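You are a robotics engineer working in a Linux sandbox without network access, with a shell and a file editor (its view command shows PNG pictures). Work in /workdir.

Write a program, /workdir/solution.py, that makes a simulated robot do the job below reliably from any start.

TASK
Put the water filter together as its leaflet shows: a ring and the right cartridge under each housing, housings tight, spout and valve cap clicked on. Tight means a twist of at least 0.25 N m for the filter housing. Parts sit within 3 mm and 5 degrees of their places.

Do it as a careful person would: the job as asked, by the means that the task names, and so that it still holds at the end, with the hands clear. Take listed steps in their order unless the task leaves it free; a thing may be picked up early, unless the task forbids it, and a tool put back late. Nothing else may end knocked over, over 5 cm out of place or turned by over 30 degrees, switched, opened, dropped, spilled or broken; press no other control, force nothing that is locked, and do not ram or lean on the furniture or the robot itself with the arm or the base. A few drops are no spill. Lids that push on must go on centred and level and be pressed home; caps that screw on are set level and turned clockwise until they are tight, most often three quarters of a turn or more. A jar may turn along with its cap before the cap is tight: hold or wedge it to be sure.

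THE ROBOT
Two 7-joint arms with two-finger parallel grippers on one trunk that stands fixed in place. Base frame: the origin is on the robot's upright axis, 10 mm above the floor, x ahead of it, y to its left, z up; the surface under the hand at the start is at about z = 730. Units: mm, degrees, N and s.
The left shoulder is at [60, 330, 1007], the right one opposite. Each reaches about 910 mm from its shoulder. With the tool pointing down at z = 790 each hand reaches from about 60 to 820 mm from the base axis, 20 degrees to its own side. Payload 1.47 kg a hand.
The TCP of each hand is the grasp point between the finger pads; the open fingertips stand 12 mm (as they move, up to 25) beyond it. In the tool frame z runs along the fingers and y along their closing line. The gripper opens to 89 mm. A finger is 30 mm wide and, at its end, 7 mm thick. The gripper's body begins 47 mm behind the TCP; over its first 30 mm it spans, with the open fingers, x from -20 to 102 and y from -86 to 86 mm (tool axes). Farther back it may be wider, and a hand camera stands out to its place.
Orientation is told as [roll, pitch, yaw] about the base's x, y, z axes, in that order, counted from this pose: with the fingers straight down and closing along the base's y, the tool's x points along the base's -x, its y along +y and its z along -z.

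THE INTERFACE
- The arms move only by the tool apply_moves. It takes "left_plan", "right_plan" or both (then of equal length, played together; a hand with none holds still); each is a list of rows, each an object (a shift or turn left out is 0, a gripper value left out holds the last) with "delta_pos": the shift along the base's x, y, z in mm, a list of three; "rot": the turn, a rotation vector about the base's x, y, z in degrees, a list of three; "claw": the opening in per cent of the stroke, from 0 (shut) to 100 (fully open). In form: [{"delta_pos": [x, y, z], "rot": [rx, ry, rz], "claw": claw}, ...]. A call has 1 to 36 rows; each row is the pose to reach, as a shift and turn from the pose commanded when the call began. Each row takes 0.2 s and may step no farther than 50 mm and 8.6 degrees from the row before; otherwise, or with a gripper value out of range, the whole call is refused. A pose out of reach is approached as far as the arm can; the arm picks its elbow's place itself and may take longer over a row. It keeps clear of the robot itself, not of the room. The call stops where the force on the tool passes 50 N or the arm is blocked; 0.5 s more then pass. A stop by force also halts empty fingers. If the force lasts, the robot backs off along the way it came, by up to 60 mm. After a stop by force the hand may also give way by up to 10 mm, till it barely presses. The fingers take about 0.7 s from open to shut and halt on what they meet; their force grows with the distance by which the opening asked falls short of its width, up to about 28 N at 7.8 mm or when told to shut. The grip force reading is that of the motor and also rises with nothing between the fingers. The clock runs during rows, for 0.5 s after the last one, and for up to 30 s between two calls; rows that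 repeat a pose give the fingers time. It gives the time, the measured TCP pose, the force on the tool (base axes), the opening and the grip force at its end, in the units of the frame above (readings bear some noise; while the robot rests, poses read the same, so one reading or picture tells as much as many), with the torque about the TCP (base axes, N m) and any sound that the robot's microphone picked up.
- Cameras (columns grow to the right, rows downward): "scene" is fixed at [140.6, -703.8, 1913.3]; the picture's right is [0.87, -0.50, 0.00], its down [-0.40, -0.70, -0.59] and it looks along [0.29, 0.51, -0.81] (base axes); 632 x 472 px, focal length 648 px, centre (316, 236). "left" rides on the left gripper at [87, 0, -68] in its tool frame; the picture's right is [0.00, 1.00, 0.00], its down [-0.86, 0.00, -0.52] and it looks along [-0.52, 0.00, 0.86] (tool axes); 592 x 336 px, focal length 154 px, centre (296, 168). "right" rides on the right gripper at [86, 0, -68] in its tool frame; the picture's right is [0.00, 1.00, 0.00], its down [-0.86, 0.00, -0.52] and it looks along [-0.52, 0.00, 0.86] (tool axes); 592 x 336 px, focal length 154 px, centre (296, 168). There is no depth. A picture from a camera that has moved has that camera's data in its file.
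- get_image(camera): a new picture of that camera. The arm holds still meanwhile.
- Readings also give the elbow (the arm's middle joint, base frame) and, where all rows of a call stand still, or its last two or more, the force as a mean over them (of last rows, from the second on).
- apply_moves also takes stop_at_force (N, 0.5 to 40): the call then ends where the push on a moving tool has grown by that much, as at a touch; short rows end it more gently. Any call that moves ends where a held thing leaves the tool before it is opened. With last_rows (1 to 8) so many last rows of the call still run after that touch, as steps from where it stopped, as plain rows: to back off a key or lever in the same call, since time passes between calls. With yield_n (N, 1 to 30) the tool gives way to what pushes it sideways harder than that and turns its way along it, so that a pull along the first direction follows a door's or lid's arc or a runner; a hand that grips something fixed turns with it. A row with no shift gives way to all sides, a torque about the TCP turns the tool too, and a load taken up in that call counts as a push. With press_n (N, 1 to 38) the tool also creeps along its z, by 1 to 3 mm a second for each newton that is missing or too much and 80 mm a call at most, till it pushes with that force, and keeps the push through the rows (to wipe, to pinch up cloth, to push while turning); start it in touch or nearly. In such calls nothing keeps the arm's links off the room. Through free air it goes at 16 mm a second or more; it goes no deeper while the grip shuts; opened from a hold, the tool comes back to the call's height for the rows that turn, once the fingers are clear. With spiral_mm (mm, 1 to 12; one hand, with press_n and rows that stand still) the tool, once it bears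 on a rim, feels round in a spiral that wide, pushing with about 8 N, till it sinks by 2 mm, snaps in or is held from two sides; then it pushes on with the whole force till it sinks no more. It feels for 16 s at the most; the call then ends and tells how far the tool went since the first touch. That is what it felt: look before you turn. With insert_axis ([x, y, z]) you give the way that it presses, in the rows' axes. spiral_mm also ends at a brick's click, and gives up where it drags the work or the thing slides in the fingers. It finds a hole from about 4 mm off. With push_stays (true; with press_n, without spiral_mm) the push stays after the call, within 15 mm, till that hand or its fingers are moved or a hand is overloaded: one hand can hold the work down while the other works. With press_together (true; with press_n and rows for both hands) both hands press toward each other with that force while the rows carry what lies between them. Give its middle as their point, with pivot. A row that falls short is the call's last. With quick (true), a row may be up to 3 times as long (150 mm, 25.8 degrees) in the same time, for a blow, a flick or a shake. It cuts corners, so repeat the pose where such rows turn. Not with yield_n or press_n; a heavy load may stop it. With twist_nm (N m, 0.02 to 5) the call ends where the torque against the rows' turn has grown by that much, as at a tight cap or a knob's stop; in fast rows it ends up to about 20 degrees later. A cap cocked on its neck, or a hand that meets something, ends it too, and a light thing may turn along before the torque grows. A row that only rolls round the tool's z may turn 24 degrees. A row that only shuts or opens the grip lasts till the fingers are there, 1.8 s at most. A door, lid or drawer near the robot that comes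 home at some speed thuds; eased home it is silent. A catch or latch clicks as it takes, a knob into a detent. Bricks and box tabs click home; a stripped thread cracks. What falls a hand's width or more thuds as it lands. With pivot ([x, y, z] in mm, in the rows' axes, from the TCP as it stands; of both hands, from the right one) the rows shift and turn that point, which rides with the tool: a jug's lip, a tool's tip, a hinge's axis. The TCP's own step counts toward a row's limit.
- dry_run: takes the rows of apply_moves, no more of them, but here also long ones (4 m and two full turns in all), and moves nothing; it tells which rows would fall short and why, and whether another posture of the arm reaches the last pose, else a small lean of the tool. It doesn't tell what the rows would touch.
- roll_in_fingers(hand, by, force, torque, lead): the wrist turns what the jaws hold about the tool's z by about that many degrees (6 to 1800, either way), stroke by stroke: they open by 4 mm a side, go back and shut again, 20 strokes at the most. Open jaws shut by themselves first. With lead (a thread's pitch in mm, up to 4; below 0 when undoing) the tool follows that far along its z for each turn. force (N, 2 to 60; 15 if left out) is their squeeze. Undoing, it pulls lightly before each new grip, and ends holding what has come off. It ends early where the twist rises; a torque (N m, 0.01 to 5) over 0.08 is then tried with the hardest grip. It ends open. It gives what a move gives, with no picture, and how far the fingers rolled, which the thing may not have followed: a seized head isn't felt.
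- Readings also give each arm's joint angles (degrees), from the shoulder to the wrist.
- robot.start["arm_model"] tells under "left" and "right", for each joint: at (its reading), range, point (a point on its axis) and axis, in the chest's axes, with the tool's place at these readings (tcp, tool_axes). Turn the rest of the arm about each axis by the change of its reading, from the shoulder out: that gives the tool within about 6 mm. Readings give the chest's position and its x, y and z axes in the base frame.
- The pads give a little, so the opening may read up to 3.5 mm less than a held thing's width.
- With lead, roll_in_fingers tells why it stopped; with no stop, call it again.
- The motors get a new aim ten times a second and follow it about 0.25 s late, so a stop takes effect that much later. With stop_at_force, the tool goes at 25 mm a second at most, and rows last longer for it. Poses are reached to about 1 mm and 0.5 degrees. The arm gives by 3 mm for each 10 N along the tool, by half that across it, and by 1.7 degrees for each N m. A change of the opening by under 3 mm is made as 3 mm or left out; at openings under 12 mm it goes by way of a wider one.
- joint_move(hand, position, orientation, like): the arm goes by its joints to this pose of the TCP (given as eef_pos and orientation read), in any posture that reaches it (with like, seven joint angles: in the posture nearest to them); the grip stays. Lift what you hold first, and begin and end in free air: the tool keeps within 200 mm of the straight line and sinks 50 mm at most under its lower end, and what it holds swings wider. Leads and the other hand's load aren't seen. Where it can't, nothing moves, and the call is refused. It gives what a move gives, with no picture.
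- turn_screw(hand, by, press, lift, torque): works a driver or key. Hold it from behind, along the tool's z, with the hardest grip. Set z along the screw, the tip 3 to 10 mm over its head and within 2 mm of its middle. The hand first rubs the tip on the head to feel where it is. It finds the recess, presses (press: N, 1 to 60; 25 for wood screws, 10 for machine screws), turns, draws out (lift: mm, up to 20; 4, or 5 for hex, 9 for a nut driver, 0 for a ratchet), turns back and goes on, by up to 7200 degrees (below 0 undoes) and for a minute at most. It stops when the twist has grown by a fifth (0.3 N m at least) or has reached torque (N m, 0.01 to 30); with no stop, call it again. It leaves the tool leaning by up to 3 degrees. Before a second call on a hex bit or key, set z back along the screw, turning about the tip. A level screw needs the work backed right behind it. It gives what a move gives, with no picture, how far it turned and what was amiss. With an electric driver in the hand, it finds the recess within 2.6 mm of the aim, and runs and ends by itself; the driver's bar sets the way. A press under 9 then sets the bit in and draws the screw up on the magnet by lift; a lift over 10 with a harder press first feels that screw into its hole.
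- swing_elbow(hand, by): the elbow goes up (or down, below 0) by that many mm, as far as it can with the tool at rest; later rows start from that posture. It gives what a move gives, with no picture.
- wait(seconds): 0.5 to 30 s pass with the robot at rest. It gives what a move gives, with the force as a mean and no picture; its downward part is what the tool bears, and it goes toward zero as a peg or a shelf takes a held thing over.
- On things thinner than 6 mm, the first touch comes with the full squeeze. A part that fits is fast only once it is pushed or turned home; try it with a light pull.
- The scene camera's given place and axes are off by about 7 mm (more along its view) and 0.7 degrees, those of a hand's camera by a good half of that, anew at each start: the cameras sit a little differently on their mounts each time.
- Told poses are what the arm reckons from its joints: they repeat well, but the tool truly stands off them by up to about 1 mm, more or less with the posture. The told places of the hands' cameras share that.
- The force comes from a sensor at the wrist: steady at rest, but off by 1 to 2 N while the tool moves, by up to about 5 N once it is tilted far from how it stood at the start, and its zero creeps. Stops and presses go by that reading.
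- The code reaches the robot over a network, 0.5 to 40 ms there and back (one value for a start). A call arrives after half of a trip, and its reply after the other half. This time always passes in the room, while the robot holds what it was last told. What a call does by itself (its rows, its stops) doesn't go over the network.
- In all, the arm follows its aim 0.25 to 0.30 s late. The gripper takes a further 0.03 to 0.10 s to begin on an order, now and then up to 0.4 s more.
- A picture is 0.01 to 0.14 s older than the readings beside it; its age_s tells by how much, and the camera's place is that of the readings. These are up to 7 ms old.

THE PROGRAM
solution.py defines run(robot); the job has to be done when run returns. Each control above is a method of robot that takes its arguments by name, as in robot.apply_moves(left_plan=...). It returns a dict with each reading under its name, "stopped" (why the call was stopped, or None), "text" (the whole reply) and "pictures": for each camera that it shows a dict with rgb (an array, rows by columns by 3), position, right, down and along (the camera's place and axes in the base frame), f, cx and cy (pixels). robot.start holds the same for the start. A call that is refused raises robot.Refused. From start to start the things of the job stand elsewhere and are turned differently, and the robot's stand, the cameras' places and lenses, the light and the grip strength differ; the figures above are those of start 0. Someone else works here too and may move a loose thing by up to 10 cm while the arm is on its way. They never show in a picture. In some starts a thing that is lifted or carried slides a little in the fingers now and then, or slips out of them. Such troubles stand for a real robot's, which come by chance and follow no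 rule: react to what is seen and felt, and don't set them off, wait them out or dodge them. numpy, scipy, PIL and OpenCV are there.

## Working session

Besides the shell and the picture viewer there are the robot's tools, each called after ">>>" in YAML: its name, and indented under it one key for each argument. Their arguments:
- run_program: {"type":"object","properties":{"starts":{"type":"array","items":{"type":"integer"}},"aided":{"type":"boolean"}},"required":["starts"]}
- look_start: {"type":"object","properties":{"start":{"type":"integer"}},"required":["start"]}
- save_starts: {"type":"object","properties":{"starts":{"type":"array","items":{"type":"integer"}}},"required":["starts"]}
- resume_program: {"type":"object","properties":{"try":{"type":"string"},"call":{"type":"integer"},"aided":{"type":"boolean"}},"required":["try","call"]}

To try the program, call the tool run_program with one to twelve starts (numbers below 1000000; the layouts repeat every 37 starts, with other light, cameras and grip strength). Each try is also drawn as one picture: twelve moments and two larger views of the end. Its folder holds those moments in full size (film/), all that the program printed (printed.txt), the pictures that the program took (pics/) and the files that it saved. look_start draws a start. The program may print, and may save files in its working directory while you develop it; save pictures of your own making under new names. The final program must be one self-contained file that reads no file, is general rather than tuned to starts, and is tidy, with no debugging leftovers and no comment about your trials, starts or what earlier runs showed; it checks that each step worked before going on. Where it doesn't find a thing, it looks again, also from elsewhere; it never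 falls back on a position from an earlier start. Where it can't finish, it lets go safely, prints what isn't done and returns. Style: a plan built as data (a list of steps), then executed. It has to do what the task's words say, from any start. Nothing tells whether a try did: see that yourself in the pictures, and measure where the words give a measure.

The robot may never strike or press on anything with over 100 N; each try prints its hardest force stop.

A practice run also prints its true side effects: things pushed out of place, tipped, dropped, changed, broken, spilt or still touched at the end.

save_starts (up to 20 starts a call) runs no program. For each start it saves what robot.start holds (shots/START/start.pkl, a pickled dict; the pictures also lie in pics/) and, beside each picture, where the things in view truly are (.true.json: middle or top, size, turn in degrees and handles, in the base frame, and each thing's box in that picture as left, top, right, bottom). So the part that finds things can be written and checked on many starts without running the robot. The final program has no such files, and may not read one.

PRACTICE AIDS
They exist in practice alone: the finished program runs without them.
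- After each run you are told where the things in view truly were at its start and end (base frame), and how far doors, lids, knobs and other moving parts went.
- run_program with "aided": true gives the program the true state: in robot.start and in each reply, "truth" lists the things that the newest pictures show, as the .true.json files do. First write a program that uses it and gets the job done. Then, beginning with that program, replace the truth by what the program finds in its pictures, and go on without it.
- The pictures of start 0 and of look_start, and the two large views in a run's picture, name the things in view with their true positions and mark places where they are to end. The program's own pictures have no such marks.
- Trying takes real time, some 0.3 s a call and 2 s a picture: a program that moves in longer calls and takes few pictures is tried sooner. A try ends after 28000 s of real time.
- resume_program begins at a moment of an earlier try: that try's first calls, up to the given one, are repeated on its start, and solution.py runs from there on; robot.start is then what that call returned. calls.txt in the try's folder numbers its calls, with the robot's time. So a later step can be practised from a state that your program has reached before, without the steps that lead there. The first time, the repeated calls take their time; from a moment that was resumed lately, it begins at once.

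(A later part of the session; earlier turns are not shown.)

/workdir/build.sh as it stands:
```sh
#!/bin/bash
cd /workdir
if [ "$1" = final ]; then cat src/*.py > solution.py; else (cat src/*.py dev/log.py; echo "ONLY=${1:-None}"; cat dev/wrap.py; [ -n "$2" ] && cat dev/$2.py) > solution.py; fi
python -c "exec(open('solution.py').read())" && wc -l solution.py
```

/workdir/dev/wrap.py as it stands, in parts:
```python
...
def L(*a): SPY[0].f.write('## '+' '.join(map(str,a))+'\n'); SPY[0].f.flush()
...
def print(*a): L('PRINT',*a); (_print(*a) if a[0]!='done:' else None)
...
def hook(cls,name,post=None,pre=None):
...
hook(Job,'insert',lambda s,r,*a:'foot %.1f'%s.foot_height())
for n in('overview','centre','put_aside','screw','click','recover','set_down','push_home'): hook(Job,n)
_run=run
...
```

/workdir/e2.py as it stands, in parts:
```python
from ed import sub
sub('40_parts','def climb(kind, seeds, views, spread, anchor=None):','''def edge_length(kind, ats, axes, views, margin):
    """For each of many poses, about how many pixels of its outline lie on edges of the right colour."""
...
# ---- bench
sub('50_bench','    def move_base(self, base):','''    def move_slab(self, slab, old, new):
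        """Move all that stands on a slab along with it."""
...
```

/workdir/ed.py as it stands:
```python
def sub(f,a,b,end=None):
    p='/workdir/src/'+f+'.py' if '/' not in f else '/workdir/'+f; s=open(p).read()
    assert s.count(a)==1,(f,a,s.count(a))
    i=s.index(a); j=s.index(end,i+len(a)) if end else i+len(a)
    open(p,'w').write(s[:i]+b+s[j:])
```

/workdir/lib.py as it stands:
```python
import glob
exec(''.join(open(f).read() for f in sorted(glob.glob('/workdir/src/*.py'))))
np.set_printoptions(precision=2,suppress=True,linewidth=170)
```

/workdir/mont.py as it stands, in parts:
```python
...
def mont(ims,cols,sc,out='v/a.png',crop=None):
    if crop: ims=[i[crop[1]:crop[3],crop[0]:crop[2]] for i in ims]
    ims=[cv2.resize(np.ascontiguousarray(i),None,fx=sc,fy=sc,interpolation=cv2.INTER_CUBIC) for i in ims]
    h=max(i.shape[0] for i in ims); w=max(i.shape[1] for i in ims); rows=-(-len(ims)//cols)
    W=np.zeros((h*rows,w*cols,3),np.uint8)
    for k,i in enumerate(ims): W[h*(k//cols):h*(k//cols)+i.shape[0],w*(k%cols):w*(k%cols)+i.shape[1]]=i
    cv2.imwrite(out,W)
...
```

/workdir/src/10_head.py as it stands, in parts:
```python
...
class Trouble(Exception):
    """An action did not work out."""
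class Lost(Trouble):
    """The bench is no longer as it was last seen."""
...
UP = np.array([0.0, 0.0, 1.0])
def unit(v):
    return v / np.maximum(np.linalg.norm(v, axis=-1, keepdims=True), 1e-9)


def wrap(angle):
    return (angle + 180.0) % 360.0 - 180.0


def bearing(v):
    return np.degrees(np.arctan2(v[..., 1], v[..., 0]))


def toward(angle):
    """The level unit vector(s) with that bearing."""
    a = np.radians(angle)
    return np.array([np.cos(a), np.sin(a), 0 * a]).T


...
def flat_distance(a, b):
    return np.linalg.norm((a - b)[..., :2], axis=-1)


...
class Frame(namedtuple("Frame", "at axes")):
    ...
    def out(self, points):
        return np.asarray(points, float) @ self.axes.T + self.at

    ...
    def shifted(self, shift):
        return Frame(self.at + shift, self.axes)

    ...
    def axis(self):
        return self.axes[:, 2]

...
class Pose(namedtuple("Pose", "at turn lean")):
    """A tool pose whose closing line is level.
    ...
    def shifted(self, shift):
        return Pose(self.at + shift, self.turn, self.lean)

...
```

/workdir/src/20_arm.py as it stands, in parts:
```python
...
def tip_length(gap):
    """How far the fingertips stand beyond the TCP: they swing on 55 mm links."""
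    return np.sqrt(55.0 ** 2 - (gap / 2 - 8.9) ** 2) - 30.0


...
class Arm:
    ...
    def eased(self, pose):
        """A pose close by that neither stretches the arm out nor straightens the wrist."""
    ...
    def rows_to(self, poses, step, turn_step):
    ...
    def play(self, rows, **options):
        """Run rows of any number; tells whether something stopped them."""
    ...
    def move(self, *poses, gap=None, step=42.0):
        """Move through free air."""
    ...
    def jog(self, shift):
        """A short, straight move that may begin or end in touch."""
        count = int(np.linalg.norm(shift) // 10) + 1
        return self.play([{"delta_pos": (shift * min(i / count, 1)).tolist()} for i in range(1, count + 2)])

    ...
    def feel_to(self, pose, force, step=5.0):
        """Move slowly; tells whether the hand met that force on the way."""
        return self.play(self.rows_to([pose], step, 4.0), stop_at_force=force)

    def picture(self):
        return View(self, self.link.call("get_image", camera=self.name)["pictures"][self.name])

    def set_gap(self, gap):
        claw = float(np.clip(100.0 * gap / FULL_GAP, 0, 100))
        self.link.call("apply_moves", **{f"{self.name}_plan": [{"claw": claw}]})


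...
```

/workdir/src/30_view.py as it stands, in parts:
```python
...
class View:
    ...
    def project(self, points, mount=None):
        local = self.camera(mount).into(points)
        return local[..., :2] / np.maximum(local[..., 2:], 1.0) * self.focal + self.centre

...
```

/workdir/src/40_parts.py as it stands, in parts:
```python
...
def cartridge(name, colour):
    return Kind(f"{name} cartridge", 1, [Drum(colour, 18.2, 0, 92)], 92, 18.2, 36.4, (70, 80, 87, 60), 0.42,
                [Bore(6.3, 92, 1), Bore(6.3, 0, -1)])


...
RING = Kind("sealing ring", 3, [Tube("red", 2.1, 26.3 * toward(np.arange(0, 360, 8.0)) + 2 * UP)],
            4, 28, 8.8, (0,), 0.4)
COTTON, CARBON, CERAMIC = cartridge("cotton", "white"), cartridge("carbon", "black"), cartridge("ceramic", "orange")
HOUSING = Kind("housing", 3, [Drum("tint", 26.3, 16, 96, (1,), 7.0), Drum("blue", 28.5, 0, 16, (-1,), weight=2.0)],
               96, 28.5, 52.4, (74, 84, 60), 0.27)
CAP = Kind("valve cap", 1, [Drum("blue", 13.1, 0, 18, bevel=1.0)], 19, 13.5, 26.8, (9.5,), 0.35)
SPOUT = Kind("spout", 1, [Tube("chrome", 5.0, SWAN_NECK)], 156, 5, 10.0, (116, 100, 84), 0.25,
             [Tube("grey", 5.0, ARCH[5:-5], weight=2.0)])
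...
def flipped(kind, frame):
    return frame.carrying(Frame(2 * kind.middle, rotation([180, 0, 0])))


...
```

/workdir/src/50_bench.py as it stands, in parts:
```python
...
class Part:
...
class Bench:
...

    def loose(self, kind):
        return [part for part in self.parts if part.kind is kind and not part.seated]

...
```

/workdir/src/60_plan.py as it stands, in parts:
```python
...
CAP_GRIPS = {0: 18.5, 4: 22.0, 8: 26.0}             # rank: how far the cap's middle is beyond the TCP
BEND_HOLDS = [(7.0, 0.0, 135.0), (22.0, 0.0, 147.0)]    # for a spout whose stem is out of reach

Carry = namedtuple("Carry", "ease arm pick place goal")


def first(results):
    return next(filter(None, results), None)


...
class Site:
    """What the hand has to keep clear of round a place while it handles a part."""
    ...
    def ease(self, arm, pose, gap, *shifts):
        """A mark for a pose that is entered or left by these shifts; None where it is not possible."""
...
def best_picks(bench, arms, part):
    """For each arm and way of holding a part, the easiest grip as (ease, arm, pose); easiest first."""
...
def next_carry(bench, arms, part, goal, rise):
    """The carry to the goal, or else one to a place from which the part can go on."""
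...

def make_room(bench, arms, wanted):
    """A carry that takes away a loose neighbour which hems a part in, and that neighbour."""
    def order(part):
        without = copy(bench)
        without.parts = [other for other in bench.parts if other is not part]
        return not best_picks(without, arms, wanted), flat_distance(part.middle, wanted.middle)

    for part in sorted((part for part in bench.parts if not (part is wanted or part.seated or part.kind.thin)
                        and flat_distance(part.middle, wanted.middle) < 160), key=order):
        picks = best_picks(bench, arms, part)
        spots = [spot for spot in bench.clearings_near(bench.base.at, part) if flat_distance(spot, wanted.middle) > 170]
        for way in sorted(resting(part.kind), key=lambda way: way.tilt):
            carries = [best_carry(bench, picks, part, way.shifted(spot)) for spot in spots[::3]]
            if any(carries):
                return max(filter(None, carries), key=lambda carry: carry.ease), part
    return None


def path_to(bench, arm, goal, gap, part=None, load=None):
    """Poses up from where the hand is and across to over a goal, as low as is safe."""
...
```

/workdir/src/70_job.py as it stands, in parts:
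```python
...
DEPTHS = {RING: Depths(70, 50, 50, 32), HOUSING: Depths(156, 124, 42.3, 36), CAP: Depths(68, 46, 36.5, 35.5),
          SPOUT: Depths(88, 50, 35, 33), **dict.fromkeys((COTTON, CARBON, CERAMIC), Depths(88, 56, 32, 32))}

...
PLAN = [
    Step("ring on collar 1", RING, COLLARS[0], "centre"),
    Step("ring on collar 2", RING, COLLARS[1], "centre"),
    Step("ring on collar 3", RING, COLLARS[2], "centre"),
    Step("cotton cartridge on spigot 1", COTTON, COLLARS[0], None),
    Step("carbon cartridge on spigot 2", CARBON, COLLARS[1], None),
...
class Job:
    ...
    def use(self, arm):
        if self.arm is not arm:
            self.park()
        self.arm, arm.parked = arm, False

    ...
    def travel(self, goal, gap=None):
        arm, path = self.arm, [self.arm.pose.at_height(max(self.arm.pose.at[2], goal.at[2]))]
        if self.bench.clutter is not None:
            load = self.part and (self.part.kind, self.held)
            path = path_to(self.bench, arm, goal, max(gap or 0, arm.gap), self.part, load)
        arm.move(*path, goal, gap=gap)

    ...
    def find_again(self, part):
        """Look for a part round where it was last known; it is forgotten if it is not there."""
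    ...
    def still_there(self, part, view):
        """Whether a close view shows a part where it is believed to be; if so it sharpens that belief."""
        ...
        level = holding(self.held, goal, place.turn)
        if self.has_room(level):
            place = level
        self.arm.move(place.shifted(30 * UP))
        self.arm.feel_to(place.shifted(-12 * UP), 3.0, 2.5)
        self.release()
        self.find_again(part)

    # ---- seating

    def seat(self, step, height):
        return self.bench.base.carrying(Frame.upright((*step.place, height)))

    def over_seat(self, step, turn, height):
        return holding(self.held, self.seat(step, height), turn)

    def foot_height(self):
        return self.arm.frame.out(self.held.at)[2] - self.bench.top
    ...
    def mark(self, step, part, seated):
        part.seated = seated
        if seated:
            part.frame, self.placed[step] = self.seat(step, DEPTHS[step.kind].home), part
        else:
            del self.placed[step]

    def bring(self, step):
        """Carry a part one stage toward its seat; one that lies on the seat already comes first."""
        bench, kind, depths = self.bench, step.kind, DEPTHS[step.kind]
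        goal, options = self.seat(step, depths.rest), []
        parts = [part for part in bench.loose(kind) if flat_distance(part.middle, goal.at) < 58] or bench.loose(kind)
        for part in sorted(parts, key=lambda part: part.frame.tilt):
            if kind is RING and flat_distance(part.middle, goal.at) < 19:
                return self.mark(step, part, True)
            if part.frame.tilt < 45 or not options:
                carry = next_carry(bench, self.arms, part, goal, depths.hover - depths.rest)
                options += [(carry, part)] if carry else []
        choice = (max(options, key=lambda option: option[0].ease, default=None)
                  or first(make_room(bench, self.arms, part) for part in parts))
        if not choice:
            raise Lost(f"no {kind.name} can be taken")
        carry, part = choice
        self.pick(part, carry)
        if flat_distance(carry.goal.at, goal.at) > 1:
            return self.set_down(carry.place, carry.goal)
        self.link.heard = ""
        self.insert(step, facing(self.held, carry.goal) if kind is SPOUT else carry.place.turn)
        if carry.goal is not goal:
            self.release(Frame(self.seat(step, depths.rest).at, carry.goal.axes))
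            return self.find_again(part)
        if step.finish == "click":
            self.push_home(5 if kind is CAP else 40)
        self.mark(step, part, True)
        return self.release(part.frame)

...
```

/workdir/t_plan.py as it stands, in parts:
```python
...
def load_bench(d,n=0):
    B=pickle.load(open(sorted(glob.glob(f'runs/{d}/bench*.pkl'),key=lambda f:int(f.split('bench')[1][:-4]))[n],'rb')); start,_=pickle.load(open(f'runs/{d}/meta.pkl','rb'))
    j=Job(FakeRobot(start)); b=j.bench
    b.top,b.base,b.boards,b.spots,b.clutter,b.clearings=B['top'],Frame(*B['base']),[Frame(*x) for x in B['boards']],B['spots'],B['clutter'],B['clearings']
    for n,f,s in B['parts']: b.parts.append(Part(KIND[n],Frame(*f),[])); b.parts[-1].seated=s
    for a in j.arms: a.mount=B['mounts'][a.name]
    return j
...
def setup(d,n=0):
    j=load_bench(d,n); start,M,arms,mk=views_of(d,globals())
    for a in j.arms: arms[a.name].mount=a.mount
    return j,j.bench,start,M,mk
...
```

```bash
cd /workdir && export OMP_NUM_THREADS=1 && cat > e1.py <<'E'
from ed import sub
sub('60_plan','''def make_room(bench, arms, wanted):''','''def best_stroke(bench, arms, part):
    """The stroke of the shut fingertips over a part's top that rolls or slides it into the open, or None."""
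    kind, frame, site, strokes = part.kind, part.frame, Site(bench, part.middle, part), []
    own, others = frame.out(kind.surface), np.concatenate([site.things, site.clutter])
    others = others[others[:, 2] > own[:, 2].min() + 3]
    lying = abs(frame.axis[2]) < 0.7
    rolls = lying and not kind.thin
    centre = frame.out(100 * UP) if kind is SPOUT else part.middle
    for heading in bearing(frame.axis) + np.array([90, -90]) if rolls else range(0, 360, 30):
        way = toward(heading)
        room = flat_distance(own[:, None] + STROKE * way, others).min(initial=20)
        gain = room / 4 + 6 * bool(best_picks(bench.without([part]), arms, Part(kind, frame.shifted(STROKE * way), [])))
        for arm, turn, lean in product(arms, range(0, 360, 180 if rolls else 90), (0, 15, -15, 30, -30)):
            pose = Pose(centre, heading + turn, lean)
            across, _, along = pose.frame.axes.T
            rolled = STROKE * across * np.sign(across @ way) * rolls
            pose = pose.shifted(-rolled / 2 - ((kind.width if lying else kind.height) / 2 + tip_length(0)) * along)
            shift = STROKE * way + rolled
            eases = [site.ease(arm, end, 0, 30 * UP) for end in (pose, pose.shifted(shift))]
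            if None not in eases:
                strokes.append(Stroke(gain + sum(eases) / 2, arm, pose, shift))
    return max(strokes, key=lambda stroke: stroke.ease, default=None)


def make_room(bench, arms, wanted):''')
sub('60_plan','''    def order(part):''','''    def order(part):
        return not best_picks(bench.without([part]), arms, wanted), flat_distance(part.middle, wanted.middle)

    neighbours = [part for part in bench.parts if not (part is wanted or part.seated or part.kind.thin)
                  and flat_distance(part.middle, wanted.middle) < 160]
    if not best_picks(bench.without(neighbours), arms, wanted) and best_stroke(bench, arms, wanted):
        return None
    for part in sorted(neighbours, key=order):
''','''        picks = best_picks(bench, arms, part)
        spots''')
sub('60_plan','''Carry = namedtuple("Carry", "ease arm pick place goal")
''','''STROKE = 24.0                                       # how far a part rolls across the fingertips

Carry = namedtuple("Carry", "ease arm pick place goal")
Stroke = namedtuple("Stroke", "ease arm start shift")
''')
sub('60_plan','''out of reach

STROKE''','''out of reach
STROKE''')
sub('50_bench','''    def loose(self, kind):''','''    def without(self, parts):
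        bench = copy(self)
        bench.parts = [part for part in self.parts if part not in parts]
        return bench

    def loose(self, kind):''')
sub('40_parts','''COTTON, CARBON, CERAMIC = cartridge("cotton", "white"), cartridge("carbon", "black"), cartridge("ceramic", "orange")
''','''CARTRIDGES = cartridge("cotton", "white"), cartridge("carbon", "black"), cartridge("ceramic", "orange")
COTTON, CARBON, CERAMIC = CARTRIDGES
''')
sub('70_job','(COTTON, CARBON, CERAMIC)','CARTRIDGES')
sub('70_job','''    # ---- seating
''','''    def draw_out(self, part, stroke):
        """Roll or slide a part that the fingers cannot get round, and see where it ends."""
        arm, start, before = stroke.arm, stroke.start, part.middle
        self.use(arm)
        self.travel(arm.eased(start.shifted(50 * UP)), 60)
        if self.still_there(part, arm.picture()):
            start = start.shifted(part.middle - before)
            arm.move(start.shifted(15 * UP), gap=0)
            if arm.feel_to(start.shifted(-6 * UP), 2.0, 2.0):
                arm.play(arm.rows_to([arm.pose.shifted(stroke.shift)], 3.0, 4.0), press_n=4)
            arm.jog(30 * UP)
        self.find_again(part)

    # ---- seating
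''')
sub('70_job','''    def bring(self, step):''','''    def choose(self, parts, goal, rise):
        """The easiest (carry, part) that brings one of the parts nearer to the goal, or None."""
        options = []
        for part in sorted(parts, key=lambda part: part.frame.tilt):
            lying = part.frame.tilt > 45
            if lying and options:
                break
            for _ in range(2 if lying and part.kind in CARTRIDGES else 1):
                carry = next_carry(self.bench, self.arms, part, goal, rise)
                options += [(carry, part, part.frame)] if carry else []
                if lying and part.kind in CARTRIDGES:
                    part.frame = flipped(part.kind, part.frame)
        if not options:
            return first(make_room(self.bench, self.arms, part) for part in parts)
        carry, part, part.frame = max(options, key=lambda option: option[0].ease)
        return carry, part

    def bring(self, step):
        """Carry a part one stage toward its seat; one that lies on the seat already comes first."""
        bench, kind, depths = self.bench, step.kind, DEPTHS[step.kind]
        goal = self.seat(step, depths.rest)
        parts = [part for part in bench.loose(kind) if flat_distance(part.middle, goal.at) < 58] or bench.loose(kind)
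        for part in parts:
            if kind is RING and flat_distance(part.middle, goal.at) < 19:
                return self.mark(step, part, True)
        choice = self.choose(parts, goal, depths.hover - depths.rest)
        if not choice:
            for part in parts:
                stroke = best_stroke(bench, self.arms, part)
                if stroke:
                    return self.draw_out(part, stroke)
            raise Lost(f"no {kind.name} can be taken")
''','''        carry, part = choice''')
E
python e1.py && cat > t_x.py <<'E'
import sys; sys.argv=sys.argv[:1]
from t_plan import *
for d,k in (('016_start1',CARBON),('016_start31',COTTON),('016_start33',COTTON)):
    j=load_bench(d,-1); b=j.bench; p=b.loose(k)[0]; st=[s for s in PLAN if s.kind is k][0]
    for i in range(4):
        t=time.time(); c=j.choose([p],j.seat(st,32),50)
        if c: print(d,'carry',c[1].kind.name,c[0].ease,c[0].goal.tilt,time.time()-t); break
        s=best_stroke(b,j.arms,p); print(d,'stroke',s and (s.ease,s.arm.name,s.start,s.shift),time.time()-t)
        if not s: break
        p.frame=p.frame.shifted(STROKE*unit(s.shift*[1,1,0]))
E
python t_x.py
```

```text
016_start1 stroke (np.float64(18.29266685202278), 'left', Pose(at=array([779.03, 241.72, 811.41]), turn=np.float64(350.94723063886465), lean=15), array([-46.59,   7.42,  -6.21])) 0.38627195358276367
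016_start1 carry carbon cartridge 6.311246878227024 89.99999999999999 10.167251110076904
016_start31 stroke (np.float64(13.42694394143647), 'left', Pose(at=array([558.17,  73.57, 809.21]), turn=np.float64(240.62429967336448), lean=15), array([23.14, 41.12, -6.21])) 0.6485264301300049
016_start31 carry cotton cartridge 5.013717151205494 0.0 15.877435445785522
016_start33 stroke (np.float64(16.692157654139596), 'left', Pose(at=array([489.44,  95.03, 794.97]), turn=np.float64(29.775386234473757), lean=-15), array([40.95, 23.43, -6.21])) 0.7465386390686035
016_start33 carry cotton cartridge 6.2147420421982105 89.99999999999999 12.26319146156311
```

```bash
cd /workdir && cat > dev/d1.py <<'E'

# experiment: let go of parts on the way, once for each step in DROPS
_tv=Job.travel; RND=[None]; CUR=[None]; DONE=set()
_do=Job.do
def do(s,step):
    CUR[0]=step; return _do(s,step)
Job.do=do
def tv(s,goal,gap=None):
    if RND[0] is None: RND[0]=np.random.default_rng(int(abs(s.link.robot.start['pictures']['left']['rgb'].sum())))
    if s.part and s.part.kind in DROP and s.part.kind is CUR[0].kind and CUR[0] not in DONE:
        DONE.add(CUR[0]); a=s.arm
        path=path_to(s.bench,a,goal,a.gap,s.part,(s.part.kind,s.held)); rows=a.rows_to(path+[goal],42,7.5)[:36]
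        n=min(len(rows)-1,RND[0].integers(2,9)); rows=rows[:n+1]; rows[n-1]['claw']=min(100,(max(a.gap+5,13))/.888)
        L('DROP',s.part.kind.name,n); a.play(rows); a.set_gap(0); raise Trouble('dropped on purpose')
    return _tv(s,goal,gap)
Job.travel=tv
_p2=print
def print(*a):
    if 'on purpose' not in a[0]: _p2(*a)
DROP=[COTTON,CARBON,CERAMIC,CAP,RING,HOUSING,SPOUT]
E
python - <<'E'
from ed import sub
sub('./dev/wrap.py',"for n in('overview',","hook(Job,'draw_out',pre=lambda s,p,k:(p.middle,k.start,k.shift))\nfor n in('overview',")
E
./build.sh "[3,4,9]" d1
```

```text
1976 solution.py
```

>>> run_program:
  starts: [1,31,33]
  aided: true

```text
start 1: the program ran to its end; ended at 376 s after 193 calls; force stops 0; side effects: none; picture: runs/017_start1/film.png
truly, at the start (base frame, mm): filter base middle [564.0, 41.0, 777.0], turned -97.0 degrees; cotton cartridge middle [546.0, 292.0, 803.0], turned -86.0 degrees; carbon cartridge middle [636.0, 298.0, 803.0], turned -86.0 degrees; ceramic cartridge middle [361.0, 379.0, 795.0], turned 36.0 degrees; sealing ring middle [499.0, -234.0, 767.0], turned -100.0 degrees; sealing ring middle [588.0, -250.0, 767.0], turned -100.0 degrees; sealing ring middle [676.0, -266.0, 767.0], turned -100.0 degrees; filter housing middle [450.0, 370.0, 805.0], turned -86.0 degrees; filter housing middle [540.0, 376.0, 805.0], turned -86.0 degrees; filter housing middle [630.0, 383.0, 805.0], turned -86.0 degrees; swan-neck spout middle [625.0, -343.0, 835.0], turned 170.0 degrees; valve cap middle [494.0, -296.0, 767.0], turned 73.0 degrees; seal board middle [581.0, -290.0, 763.0], turned -100.0 degrees; cartridge board middle [543.0, 337.0, 753.0], turned -86.0 degrees
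truly, at the end (base frame, mm): filter base middle [563.0, 41.0, 777.0], turned -97.0 degrees; cotton cartridge middle [578.0, 159.0, 827.0], turned -59.0 degrees; carbon cartridge middle [567.0, 75.0, 827.0], turned -7.0 degrees; ceramic cartridge middle [361.0, 379.0, 795.0], turned 36.0 degrees; sealing ring middle [499.0, -234.0, 767.0], turned -100.0 degrees; sealing ring middle [588.0, -250.0, 767.0], turned -100.0 degrees; sealing ring middle [676.0, -266.0, 767.0], turned -100.0 degrees; filter housing middle [450.0, 370.0, 805.0], turned -86.0 degrees; filter housing middle [540.0, 376.0, 805.0], turned -86.0 degrees; filter housing middle [630.0, 383.0, 805.0], turned -86.0 degrees; swan-neck spout middle [625.0, -343.0, 835.0], turned 170.0 degrees; valve cap middle [521.0, -89.0, 794.0], turned 23.0 degrees; cartridge board middle [543.0, 337.0, 753.0], turned -86.0 degrees; seal board middle [581.0, -290.0, 763.0], turned -100.0 degrees; peg middle [626.0, 653.0, 790.0], turned -86.0 degrees; thumb nut middle [640.0, 600.0, 765.0], turned -86.0 degrees

start 31: the program ran to its end; ended at 770 s after 460 calls; force stops 0; side effects: none; picture: runs/017_start31/film.png
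truly, at the start (base frame, mm): filter base middle [457.0, -89.0, 776.0], turned -129.0 degrees; cotton cartridge middle [545.0, 153.0, 802.0], turned -97.0 degrees; carbon cartridge middle [634.0, 143.0, 802.0], turned -97.0 degrees; ceramic cartridge middle [469.0, 155.0, 802.0], turned 125.0 degrees; sealing ring middle [395.0, -369.0, 766.0], turned -96.0 degrees; sealing ring middle [484.0, -379.0, 766.0], turned -96.0 degrees; sealing ring middle [574.0, -389.0, 766.0], turned -96.0 degrees; filter housing middle [465.0, 248.0, 804.0], turned -97.0 degrees; filter housing middle [554.0, 238.0, 804.0], turned -97.0 degrees; filter housing middle [644.0, 227.0, 804.0], turned -97.0 degrees; swan-neck spout middle [527.0, -469.0, 834.0], turned 174.0 degrees; valve cap middle [341.0, -451.0, 765.0], turned -166.0 degrees; cartridge board middle [550.0, 198.0, 752.0], turned -97.0 degrees; seal board middle [480.0, -419.0, 762.0], turned -96.0 degrees
truly, at the end (base frame, mm): filter base middle [457.0, -89.0, 776.0], turned -129.0 degrees; cotton cartridge middle [531.0, 3.0, 826.0], turned -119.0 degrees; carbon cartridge middle [479.0, -62.0, 826.0], turned 45.0 degrees; ceramic cartridge middle [469.0, 155.0, 802.0], turned 125.0 degrees; sealing ring middle [397.0, -370.0, 766.0], turned -96.0 degrees; sealing ring middle [486.0, -380.0, 766.0], turned -96.0 degrees; sealing ring middle [576.0, -389.0, 766.0], turned -96.0 degrees; filter housing middle [465.0, 248.0, 804.0], turned -97.0 degrees; filter housing middle [554.0, 238.0, 804.0], turned -97.0 degrees; filter housing middle [644.0, 227.0, 804.0], turned -97.0 degrees; swan-neck spout middle [530.0, -482.0, 833.0], turned -170.0 degrees; valve cap middle [353.0, -177.0, 793.0], turned 58.0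 degrees; seal board middle [483.0, -420.0, 762.0], turned -96.0 degrees; peg middle [699.0, 486.0, 789.0], turned -98.0 degrees; cartridge board middle [550.0, 198.0, 752.0], turned -97.0 degrees; thumb nut middle [701.0, 431.0, 763.0], turned -98.0 degrees
valve cap clicked on: the valve cap does not go onto its seat
valve cap clicked on: the valve cap has moved
valve cap clicked on: the valve cap lies another way than it seemed
valve cap clicked on: the valve cap does not go onto its seat
valve cap clicked on: the valve cap lies another way than it seemed

start 33: the program ran to its end; ended at 389 s after 189 calls; force stops 0; side effects: none; picture: runs/017_start33/film.png
truly, at the start (base frame, mm): filter base middle [482.0, -25.0, 761.0], turned -59.0 degrees; cotton cartridge middle [528.0, 210.0, 787.0], turned -100.0 degrees; carbon cartridge middle [606.0, 183.0, 787.0], turned 130.0 degrees; ceramic cartridge middle [352.0, 298.0, 779.0], turned 61.0 degrees; sealing ring middle [379.0, -317.0, 751.0], turned -102.0 degrees; sealing ring middle [467.0, -336.0, 751.0], turned -102.0 degrees; sealing ring middle [555.0, -355.0, 751.0], turned -102.0 degrees; filter housing middle [454.0, 309.0, 789.0], turned -100.0 degrees; filter housing middle [543.0, 294.0, 789.0], turned -100.0 degrees; filter housing middle [631.0, 279.0, 789.0], turned -100.0 degrees; swan-neck spout middle [500.0, -430.0, 819.0], turned 168.0 degrees; valve cap middle [289.0, -306.0, 743.0], turned -113.0 degrees; cartridge board middle [536.0, 254.0, 737.0], turned -100.0 degrees; seal board middle [459.0, -375.0, 747.0], turned -102.0 degrees; filter leaflet middle [808.0, -46.0, 866.0], turned -94.0 degrees
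truly, at the end (base frame, mm): filter base middle [481.0, -25.0, 761.0], turned -60.0 degrees; cotton cartridge middle [421.0, 77.0, 811.0], turned -116.0 degrees; carbon cartridge middle [464.0, 4.0, 811.0], turned -66.0 degrees; ceramic cartridge middle [352.0, 298.0, 779.0], turned 61.0 degrees; sealing ring middle [379.0, -317.0, 751.0], turned -102.0 degrees; sealing ring middle [467.0, -336.0, 751.0], turned -102.0 degrees; sealing ring middle [555.0, -355.0, 751.0], turned -102.0 degrees; filter housing middle [454.0, 309.0, 789.0], turned -100.0 degrees; filter housing middle [543.0, 294.0, 789.0], turned -100.0 degrees; filter housing middle [631.0, 279.0, 789.0], turned -100.0 degrees; swan-neck spout middle [500.0, -430.0, 819.0], turned 168.0 degrees; valve cap middle [527.0, -154.0, 778.0], turned -85.0 degrees; seal board middle [459.0, -375.0, 747.0], turned -102.0 degrees; cartridge board middle [536.0, 254.0, 737.0], turned -100.0 degrees; peg middle [670.0, 536.0, 774.0], turned -97.0 degrees; thumb nut middle [673.0, 482.0, 749.0], turned -97.0 degrees
```

```bash
cd /workdir && for s in 1 31 33; do echo == $s; grep -E "^## (> pick|DROP|> draw_out|PRINT|< find_again|< still)" runs/017_start$s/log.txt | sed 's/np.float64//g; s/array//g; s/cartridge//; s/## //' | cut -c1-150; done
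```

```text
== 1
> pick cotton  [546.1 291.5 802.5] ease 15.6 left lean 0/0 roll -85/3 goal [578.3 159.1 780.5]
< still_there (True, '1.00', 'ERR [-0.2  0.2 -0.5] tilt 0.0/0')
DROP cotton  3
> pick cotton  [546.5 291.  802.5] ease 15.1 left lean 0/-0 roll -40/3 goal [578.2 159.2 780.5]
< still_there (True, '0.99', 'ERR [ 0.1  0.2 -0.5] tilt 0.0/0')
PRINT done: cotton  on spigot 1
> pick carbon  [635.8 297.8 802.5] ease 15.8 left lean 0/-0 roll 48/-18 goal [567.7  75.2 780.5]
< still_there (True, '0.92', 'ERR [-0.3 -0.2 -0.5] tilt 0.0/0')
DROP carbon  8
> pick carbon  [668.3 209.  767.6] ease 5.7 left lean 30/-63 roll -106/56 goal [680.  110.  748.5]
< still_there (True, '0.88', 'ERR [ 0.2  0.3 -0.4] tilt 90.3/90')
< find_again (([680. , 107.9, 794.5]), '0.63', 'ERR [  0.    0.9 -40.5] tilt 0.0/175')
> pick carbon  [680.  107.9 794.5] ease 15.9 left lean 0/0 roll 5/-18 goal [568.   74.7 780.5]
< still_there (True, '0.62', 'ERR [ -0.1   0.8 -40.5] tilt 0.0/175')
PRINT done: carbon  on spigot 2
> pick valve cap [ 494.1 -297.9  766. ] ease 14.1 right lean 0/-0 roll 56/2 goal [521.4 -89.2 785. ]
< still_there (True, '0.85', 'ERR [-0.3 -1.6 -1. ] tilt 0.0/0')
DROP valve cap 2
> pick valve cap [ 495.7 -292.4  766. ] ease 14.1 right lean 0/-0 roll 70/2 goal [521.5 -89.5 785. ]
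< still_there (True, '0.98', 'ERR [-0.5 -0.4 -1. ] tilt 0.0/0')
PRINT done: valve cap clicked on
== 31
> pick cotton  [544.7 153.8 800.8] ease 15.8 left lean 0/-0 roll 65/5 goal [531.3   4.  778.8]
< still_there (True, '0.89', 'ERR [-0.6 -0.4 -1.2] tilt 0.0/0')
DROP cotton  2
> pick cotton  [547.3 153.5 800.8] ease 15.6 right lean 10/10 roll 0/-7 goal [530.8   4.2 778.8]
< still_there (True, '0.86', 'ERR [ 0.2  0.4 -1.2] tilt 0.0/0')
PRINT done: cotton  on spigot 1
> pick carbon  [634.3 143.2 800.8] ease 15.1 left lean 0/-0 roll -27/-32 goal [477.4 -63.  778.8]
< still_there (True, '0.94', 'ERR [-0.4  0.1 -1.2] tilt 0.0/0')
DROP carbon  7
> pick carbon  [634.8  49.  764. ] ease 7.4 right lean 42/-48 roll 115/-43 goal [ 560.  -130.   746.8]
< still_there (True, '0.94', 'ERR [-0.3  0.8 -2. ] tilt 90.0/90')
< find_again (([ 561.5, -132.7,  792.8]), '0.61', 'ERR [ 0.5 -0.7 -1.2] tilt 0.0/0')
> pick carbon  [ 561.5 -132.7  792.8] ease 16.0 right lean 0/0 roll -6/-3 goal [477.8 -62.4 778.8]
< still_there (True, '0.68', 'ERR [ 0.2 -0.5 -1.2] tilt 0.0/0')
PRINT done: carbon  on spigot 2
> pick valve cap [ 340.2 -451.4  764.3] ease 14.0 right lean 0/0 roll -67/32 goal [ 352.5 -177.2  783.3]
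< still_there (True, '0.94', 'ERR [-0.5 -0.1 -0.7] tilt 0.0/0')
DROP valve cap 7
> pick valve cap [ 320.2 -385.1  761.1] ease 9.7 right lean 0/16 roll -30/107 goal [ 352.1 -178.   783.3]
< still_there (True, '0.99', 'ERR [ 0.8 -0.5 -0.4] tilt 27.4/87')
PRINT valve cap clicked on: the valve cap does not go onto its seat
< find_again (([ 511.2, -173.3,  760.3]), '0.87', 'ERR [ 0.2 -0.3 -0.7] tilt 87.9/85')
> pick valve cap [ 510.2 -173.   760.3] ease 4.6 right lean -30/59 roll -25/143 goal [ 560.  -130.   750.8]
< still_there (False, '0.00', 'ERR [60.2 69.  -0.7] tilt 88.7/90')
< find_again (([ 449.7, -242.4,  760.3]), '0.88', 'ERR [-0.3 -0.4 -0.7] tilt 90.6/90')
PRINT valve cap clicked on: the valve cap has moved
> pick valve cap [ 449.7 -242.4  760.3] ease 4.0 right lean -30/61 roll -18/-146 goal [ 560.  -250.   750.8]
< still_there (True, '0.80', 'ERR [ 1.4 -0.5 -0.1] tilt 87.0/90')
PRINT valve cap clicked on: the valve cap lies another way than it seemed
> pick valve cap [ 451.4 -242.5  760.9] ease 8.2 right lean 0/3 roll -34/115 goal [ 515.2 -241.8  764.3]
< still_there (True, '0.98', 'ERR [ 1.  -0.4  0.5] tilt 86.9/90')
< find_again (([ 520.5, -249.9,  760.2]), '0.74', 'ERR [ 0.5  0.1 -0.8] tilt 15.7/90')
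> pick valve cap [ 520.5 -249.9  760.2] ease 14.3 right lean -15/1 roll 53/33 goal [ 351.7 -177.5  783.3]
< still_there (True, '0.92', 'ERR [ 0.7 -0.3 -1. ] tilt 22.9/90')
PRINT valve cap clicked on: the valve cap does not go onto its seat
< find_again (([ 510.9, -246.8,  757.9]), '0.74', 'ERR [-2.1  0.2 -3.1] tilt 30.3/90')
> pick valve cap [ 512.7 -247.2  760.1] ease 7.8 right lean 0/-1 roll -40/106 goal [ 555.2 -201.8  764.3]
< still_there (True, '0.85', 'ERR [-0.5  0.4 -0.4] tilt 90.6/90')
PRINT valve cap clicked on: the valve cap lies another way than it seemed
> pick valve cap [ 512.5 -246.6  760.6] ease 4.2 right lean -30/61 roll -25/144 goal [ 560.  -130.   750.8]
< still_there (True, '0.90', 'ERR [ 0.7 -0.6 -0. ] tilt 91.3/90')
< find_again (([ 559.3, -131.7,  756.3]), '0.86', 'ERR [ 0.3  0.3 -0.7] tilt 0.0/0')
> pick valve cap [ 559.3 -131.7  756.3] ease 15.1 right lean 0/0 roll -7/33 goal [ 352.1 -177.8  783.3]
< still_there (True, '0.99', 'ERR [ 0.1  0.1 -0.7] tilt 0.0/0')
PRINT done: valve cap clicked on
== 33
> pick cotton  [528.3 210.8 786. ] ease 15.9 left lean 0/0 roll 44/5 goal [420.5  77.7 764. ]
< still_there (True, '0.91', 'ERR [ 0.  0. -1.] tilt 0.0/0')
DROP cotton  6
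> pick cotton  [501.5 178.5 786. ] ease 16.0 right lean 0/-0 roll -4/-4 goal [420.5  77.9 764. ]
< still_there (True, '0.71', 'ERR [-0.3 -0.2 -1. ] tilt 0.0/0')
PRINT done: cotton  on spigot 1
> pick carbon  [606.2 183.3 786. ] ease 15.1 left lean 0/0 roll -30/-6 goal [464.3   3.9 764. ]
< still_there (True, '0.89', 'ERR [-0.2  0.  -1. ] tilt 0.0/0')
DROP carbon  5
> pick carbon  [558.3  68.1 749.5] ease 6.1 left lean 30/-61 roll -112/50 goal [600. -10. 732.]
< still_there (True, '0.76', 'ERR [ 0.  -0.2 -1.4] tilt 89.3/90')
< find_again (([599.7,  -8.9, 778. ]), '0.54', 'ERR [ -0.3   1.1 -40. ] tilt 0.0/179')
> pick carbon  [599.7  -8.9 778. ] ease 16.0 left lean 0/0 roll 2/-6 goal [463.8   4.6 764. ]
< still_there (True, '0.64', 'ERR [ -0.2   1.1 -40. ] tilt 0.0/179')
PRINT done: carbon  on spigot 2
> pick valve cap [ 288.8 -306.8  741.5] ease 13.2 right lean -15/-15 roll -3/-15 goal [ 526.8 -153.   768.5]
< still_there (True, '0.99', 'ERR [-0.5 -0.5 -1.5] tilt 0.0/0')
DROP valve cap 4
> pick valve cap [ 346.2 -269.   749.5] ease 11.3 right lean -15/-15 roll -25/-15 goal [ 527.2 -154.1  768.5]
< still_there (True, '0.99', 'ERR [-0.4  0.6 -1.5] tilt 0.0/0')
PRINT done: valve cap clicked on
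```

```bash
cd /workdir && export OMP_NUM_THREADS=1 && cat draw.py mont.py && cat > t_x.py <<'E'
import sys; sys.argv=sys.argv[:1]
from t_plan import *
import draw,mont
j,b,start,M,mk=setup('017_start33')
for i,m in enumerate(M[14:]):
    print(i+14,m['tag'],[(t['centre'],t['tilt'],t['size']) for t in m['truth'] if 'carbon' in t['name']]) if m['tag']!='overview' else 0
j,b,start,M,mk=setup('017_start31')
ims=[]
for i,m in enumerate(M):
    T=[t for t in m['truth'] if 'cap' in t['name']]
    if T and T[0]['tilt']>50 and m['tag'] in('pick','find_again'):
        v=mk(m); u=v.project(np.array(T[0]['centre'],float)).round().astype(int)
        im=cv2.getRectSubPix(v.raw,(60,60),(float(u[0]),float(u[1]))); ims.append(cv2.resize(im,None,fx=3,fy=3,interpolation=cv2.INTER_CUBIC))
mont.mont(ims,6,1)
E
python t_x.py
```

```text
import cv2,numpy as np
def overlay(v,items,centre=None,half=50,sc=5):
    im=cv2.resize(np.clip(v.rgb,0,255).astype(np.uint8)[...,::-1],None,fx=sc,fy=sc,interpolation=cv2.INTER_CUBIC)
    for shapes,f in items:
        for sh in shapes:
            p,n,c=(a[0] for a in sh.outline(f.into(v.camera().at)[None]))
            for q in v.project(f.out(p[c])): cv2.circle(im,tuple(int(x) for x in np.clip((q+.5)*sc,-1e4,1e4)),1,(0,255,255),-1)
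    if centre is None: return im
    u,w=((v.project(centre)+.5)*sc).astype(int); h=half*sc
    im=cv2.copyMakeBorder(im,h,h,h,h,0); u=np.clip(u,0,im.shape[1]-2*h); w=np.clip(w,0,im.shape[0]-2*h)
    return im[w:w+2*h,u:u+2*h]
import sys,pickle,cv2,numpy as np
def load(f):
    return pickle.load(open(f,'rb'))['rgb'][...,::-1] if f.endswith('pkl') else cv2.imread(f)
def mont(ims,cols,sc,out='v/a.png',crop=None):
    if crop: ims=[i[crop[1]:crop[3],crop[0]:crop[2]] for i in ims]
    ims=[cv2.resize(np.ascontiguousarray(i),None,fx=sc,fy=sc,interpolation=cv2.INTER_CUBIC) for i in ims]
    h=max(i.shape[0] for i in ims); w=max(i.shape[1] for i in ims); rows=-(-len(ims)//cols)
    W=np.zeros((h*rows,w*cols,3),np.uint8)
    for k,i in enumerate(ims): W[h*(k//cols):h*(k//cols)+i.shape[0],w*(k%cols):w*(k%cols)+i.shape[1]]=i
    cv2.imwrite(out,W)
if __name__=='__main__':
    a=sys.argv[1:]; crop=None
    if a[2].count(',')==3: crop=list(map(int,a.pop(2).split(',')))
    mont([load(f) for f in a[2:]],int(a[0]),float(a[1]),crop=crop)
14 pick [([606.0, 183.0, 787.0], 0, [37.0, 35.0, 92.0])]
21 pick [([606.0, 183.0, 787.0], 0, [37.0, 35.0, 92.0])]
22 sight_load [([606.0, 183.0, 787.0], 0, [37.0, 35.0, 92.0])]
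23 pick [([606.0, 183.0, 787.0], 0, [37.0, 35.0, 92.0])]
30 pick [([558.0, 67.0, 751.0], 90, [37.0, 35.0, 92.0])]
31 sight_load [([600.0, -10.0, 818.0], 179, [37.0, 35.0, 92.0])]
32 find_again []
33 find_again []
34 pick []
35 sight_load [([464.0, 4.0, 867.0], 180, [37.0, 35.0, 92.0])]
36 pick [([464.0, 4.0, 811.0], 180, [37.0, 35.0, 92.0])]
43 pick [([464.0, 4.0, 811.0], 180, [37.0, 35.0, 92.0])]
44 sight_load [([464.0, 4.0, 811.0], 180, [37.0, 35.0, 92.0])]
```

View /workdir/v/a.png

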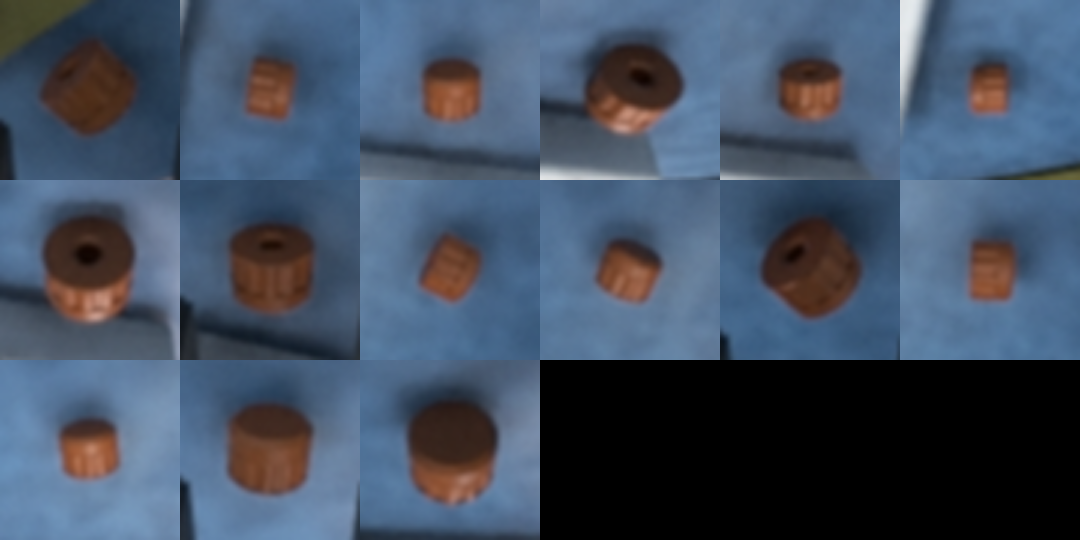

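```bash
cd /workdir && export OMP_NUM_THREADS=1 && cat > t_x.py <<'E'
import sys; sys.argv=sys.argv[:1]
from t_plan import *
import draw,mont
ims=[]
for d in ['017_start33','017_start31','016_start2','016_start3','016_start6','016_start24','016_start34']:
  j,b,start,M,mk=setup(d)
  for i,m in enumerate(M):
    for t in m['truth']:
      if t['name'].endswith('cartridge') and t['tilt']>50 and m['tag']=='pick':
        v=mk(m); c=np.array(t['centre'],float)
        if flat_distance(c,v.tool.at)>60: continue
        u=v.project(c).round().astype(int)
        im=cv2.getRectSubPix(v.raw[...,::-1].copy(),(130,130),(float(u[0]),float(u[1]))); ims.append(cv2.resize(im,None,fx=2,fy=2,interpolation=cv2.INTER_CUBIC))
mont.mont(ims[:15],5,1)
E
python t_x.py
```

```text
(no output)
```

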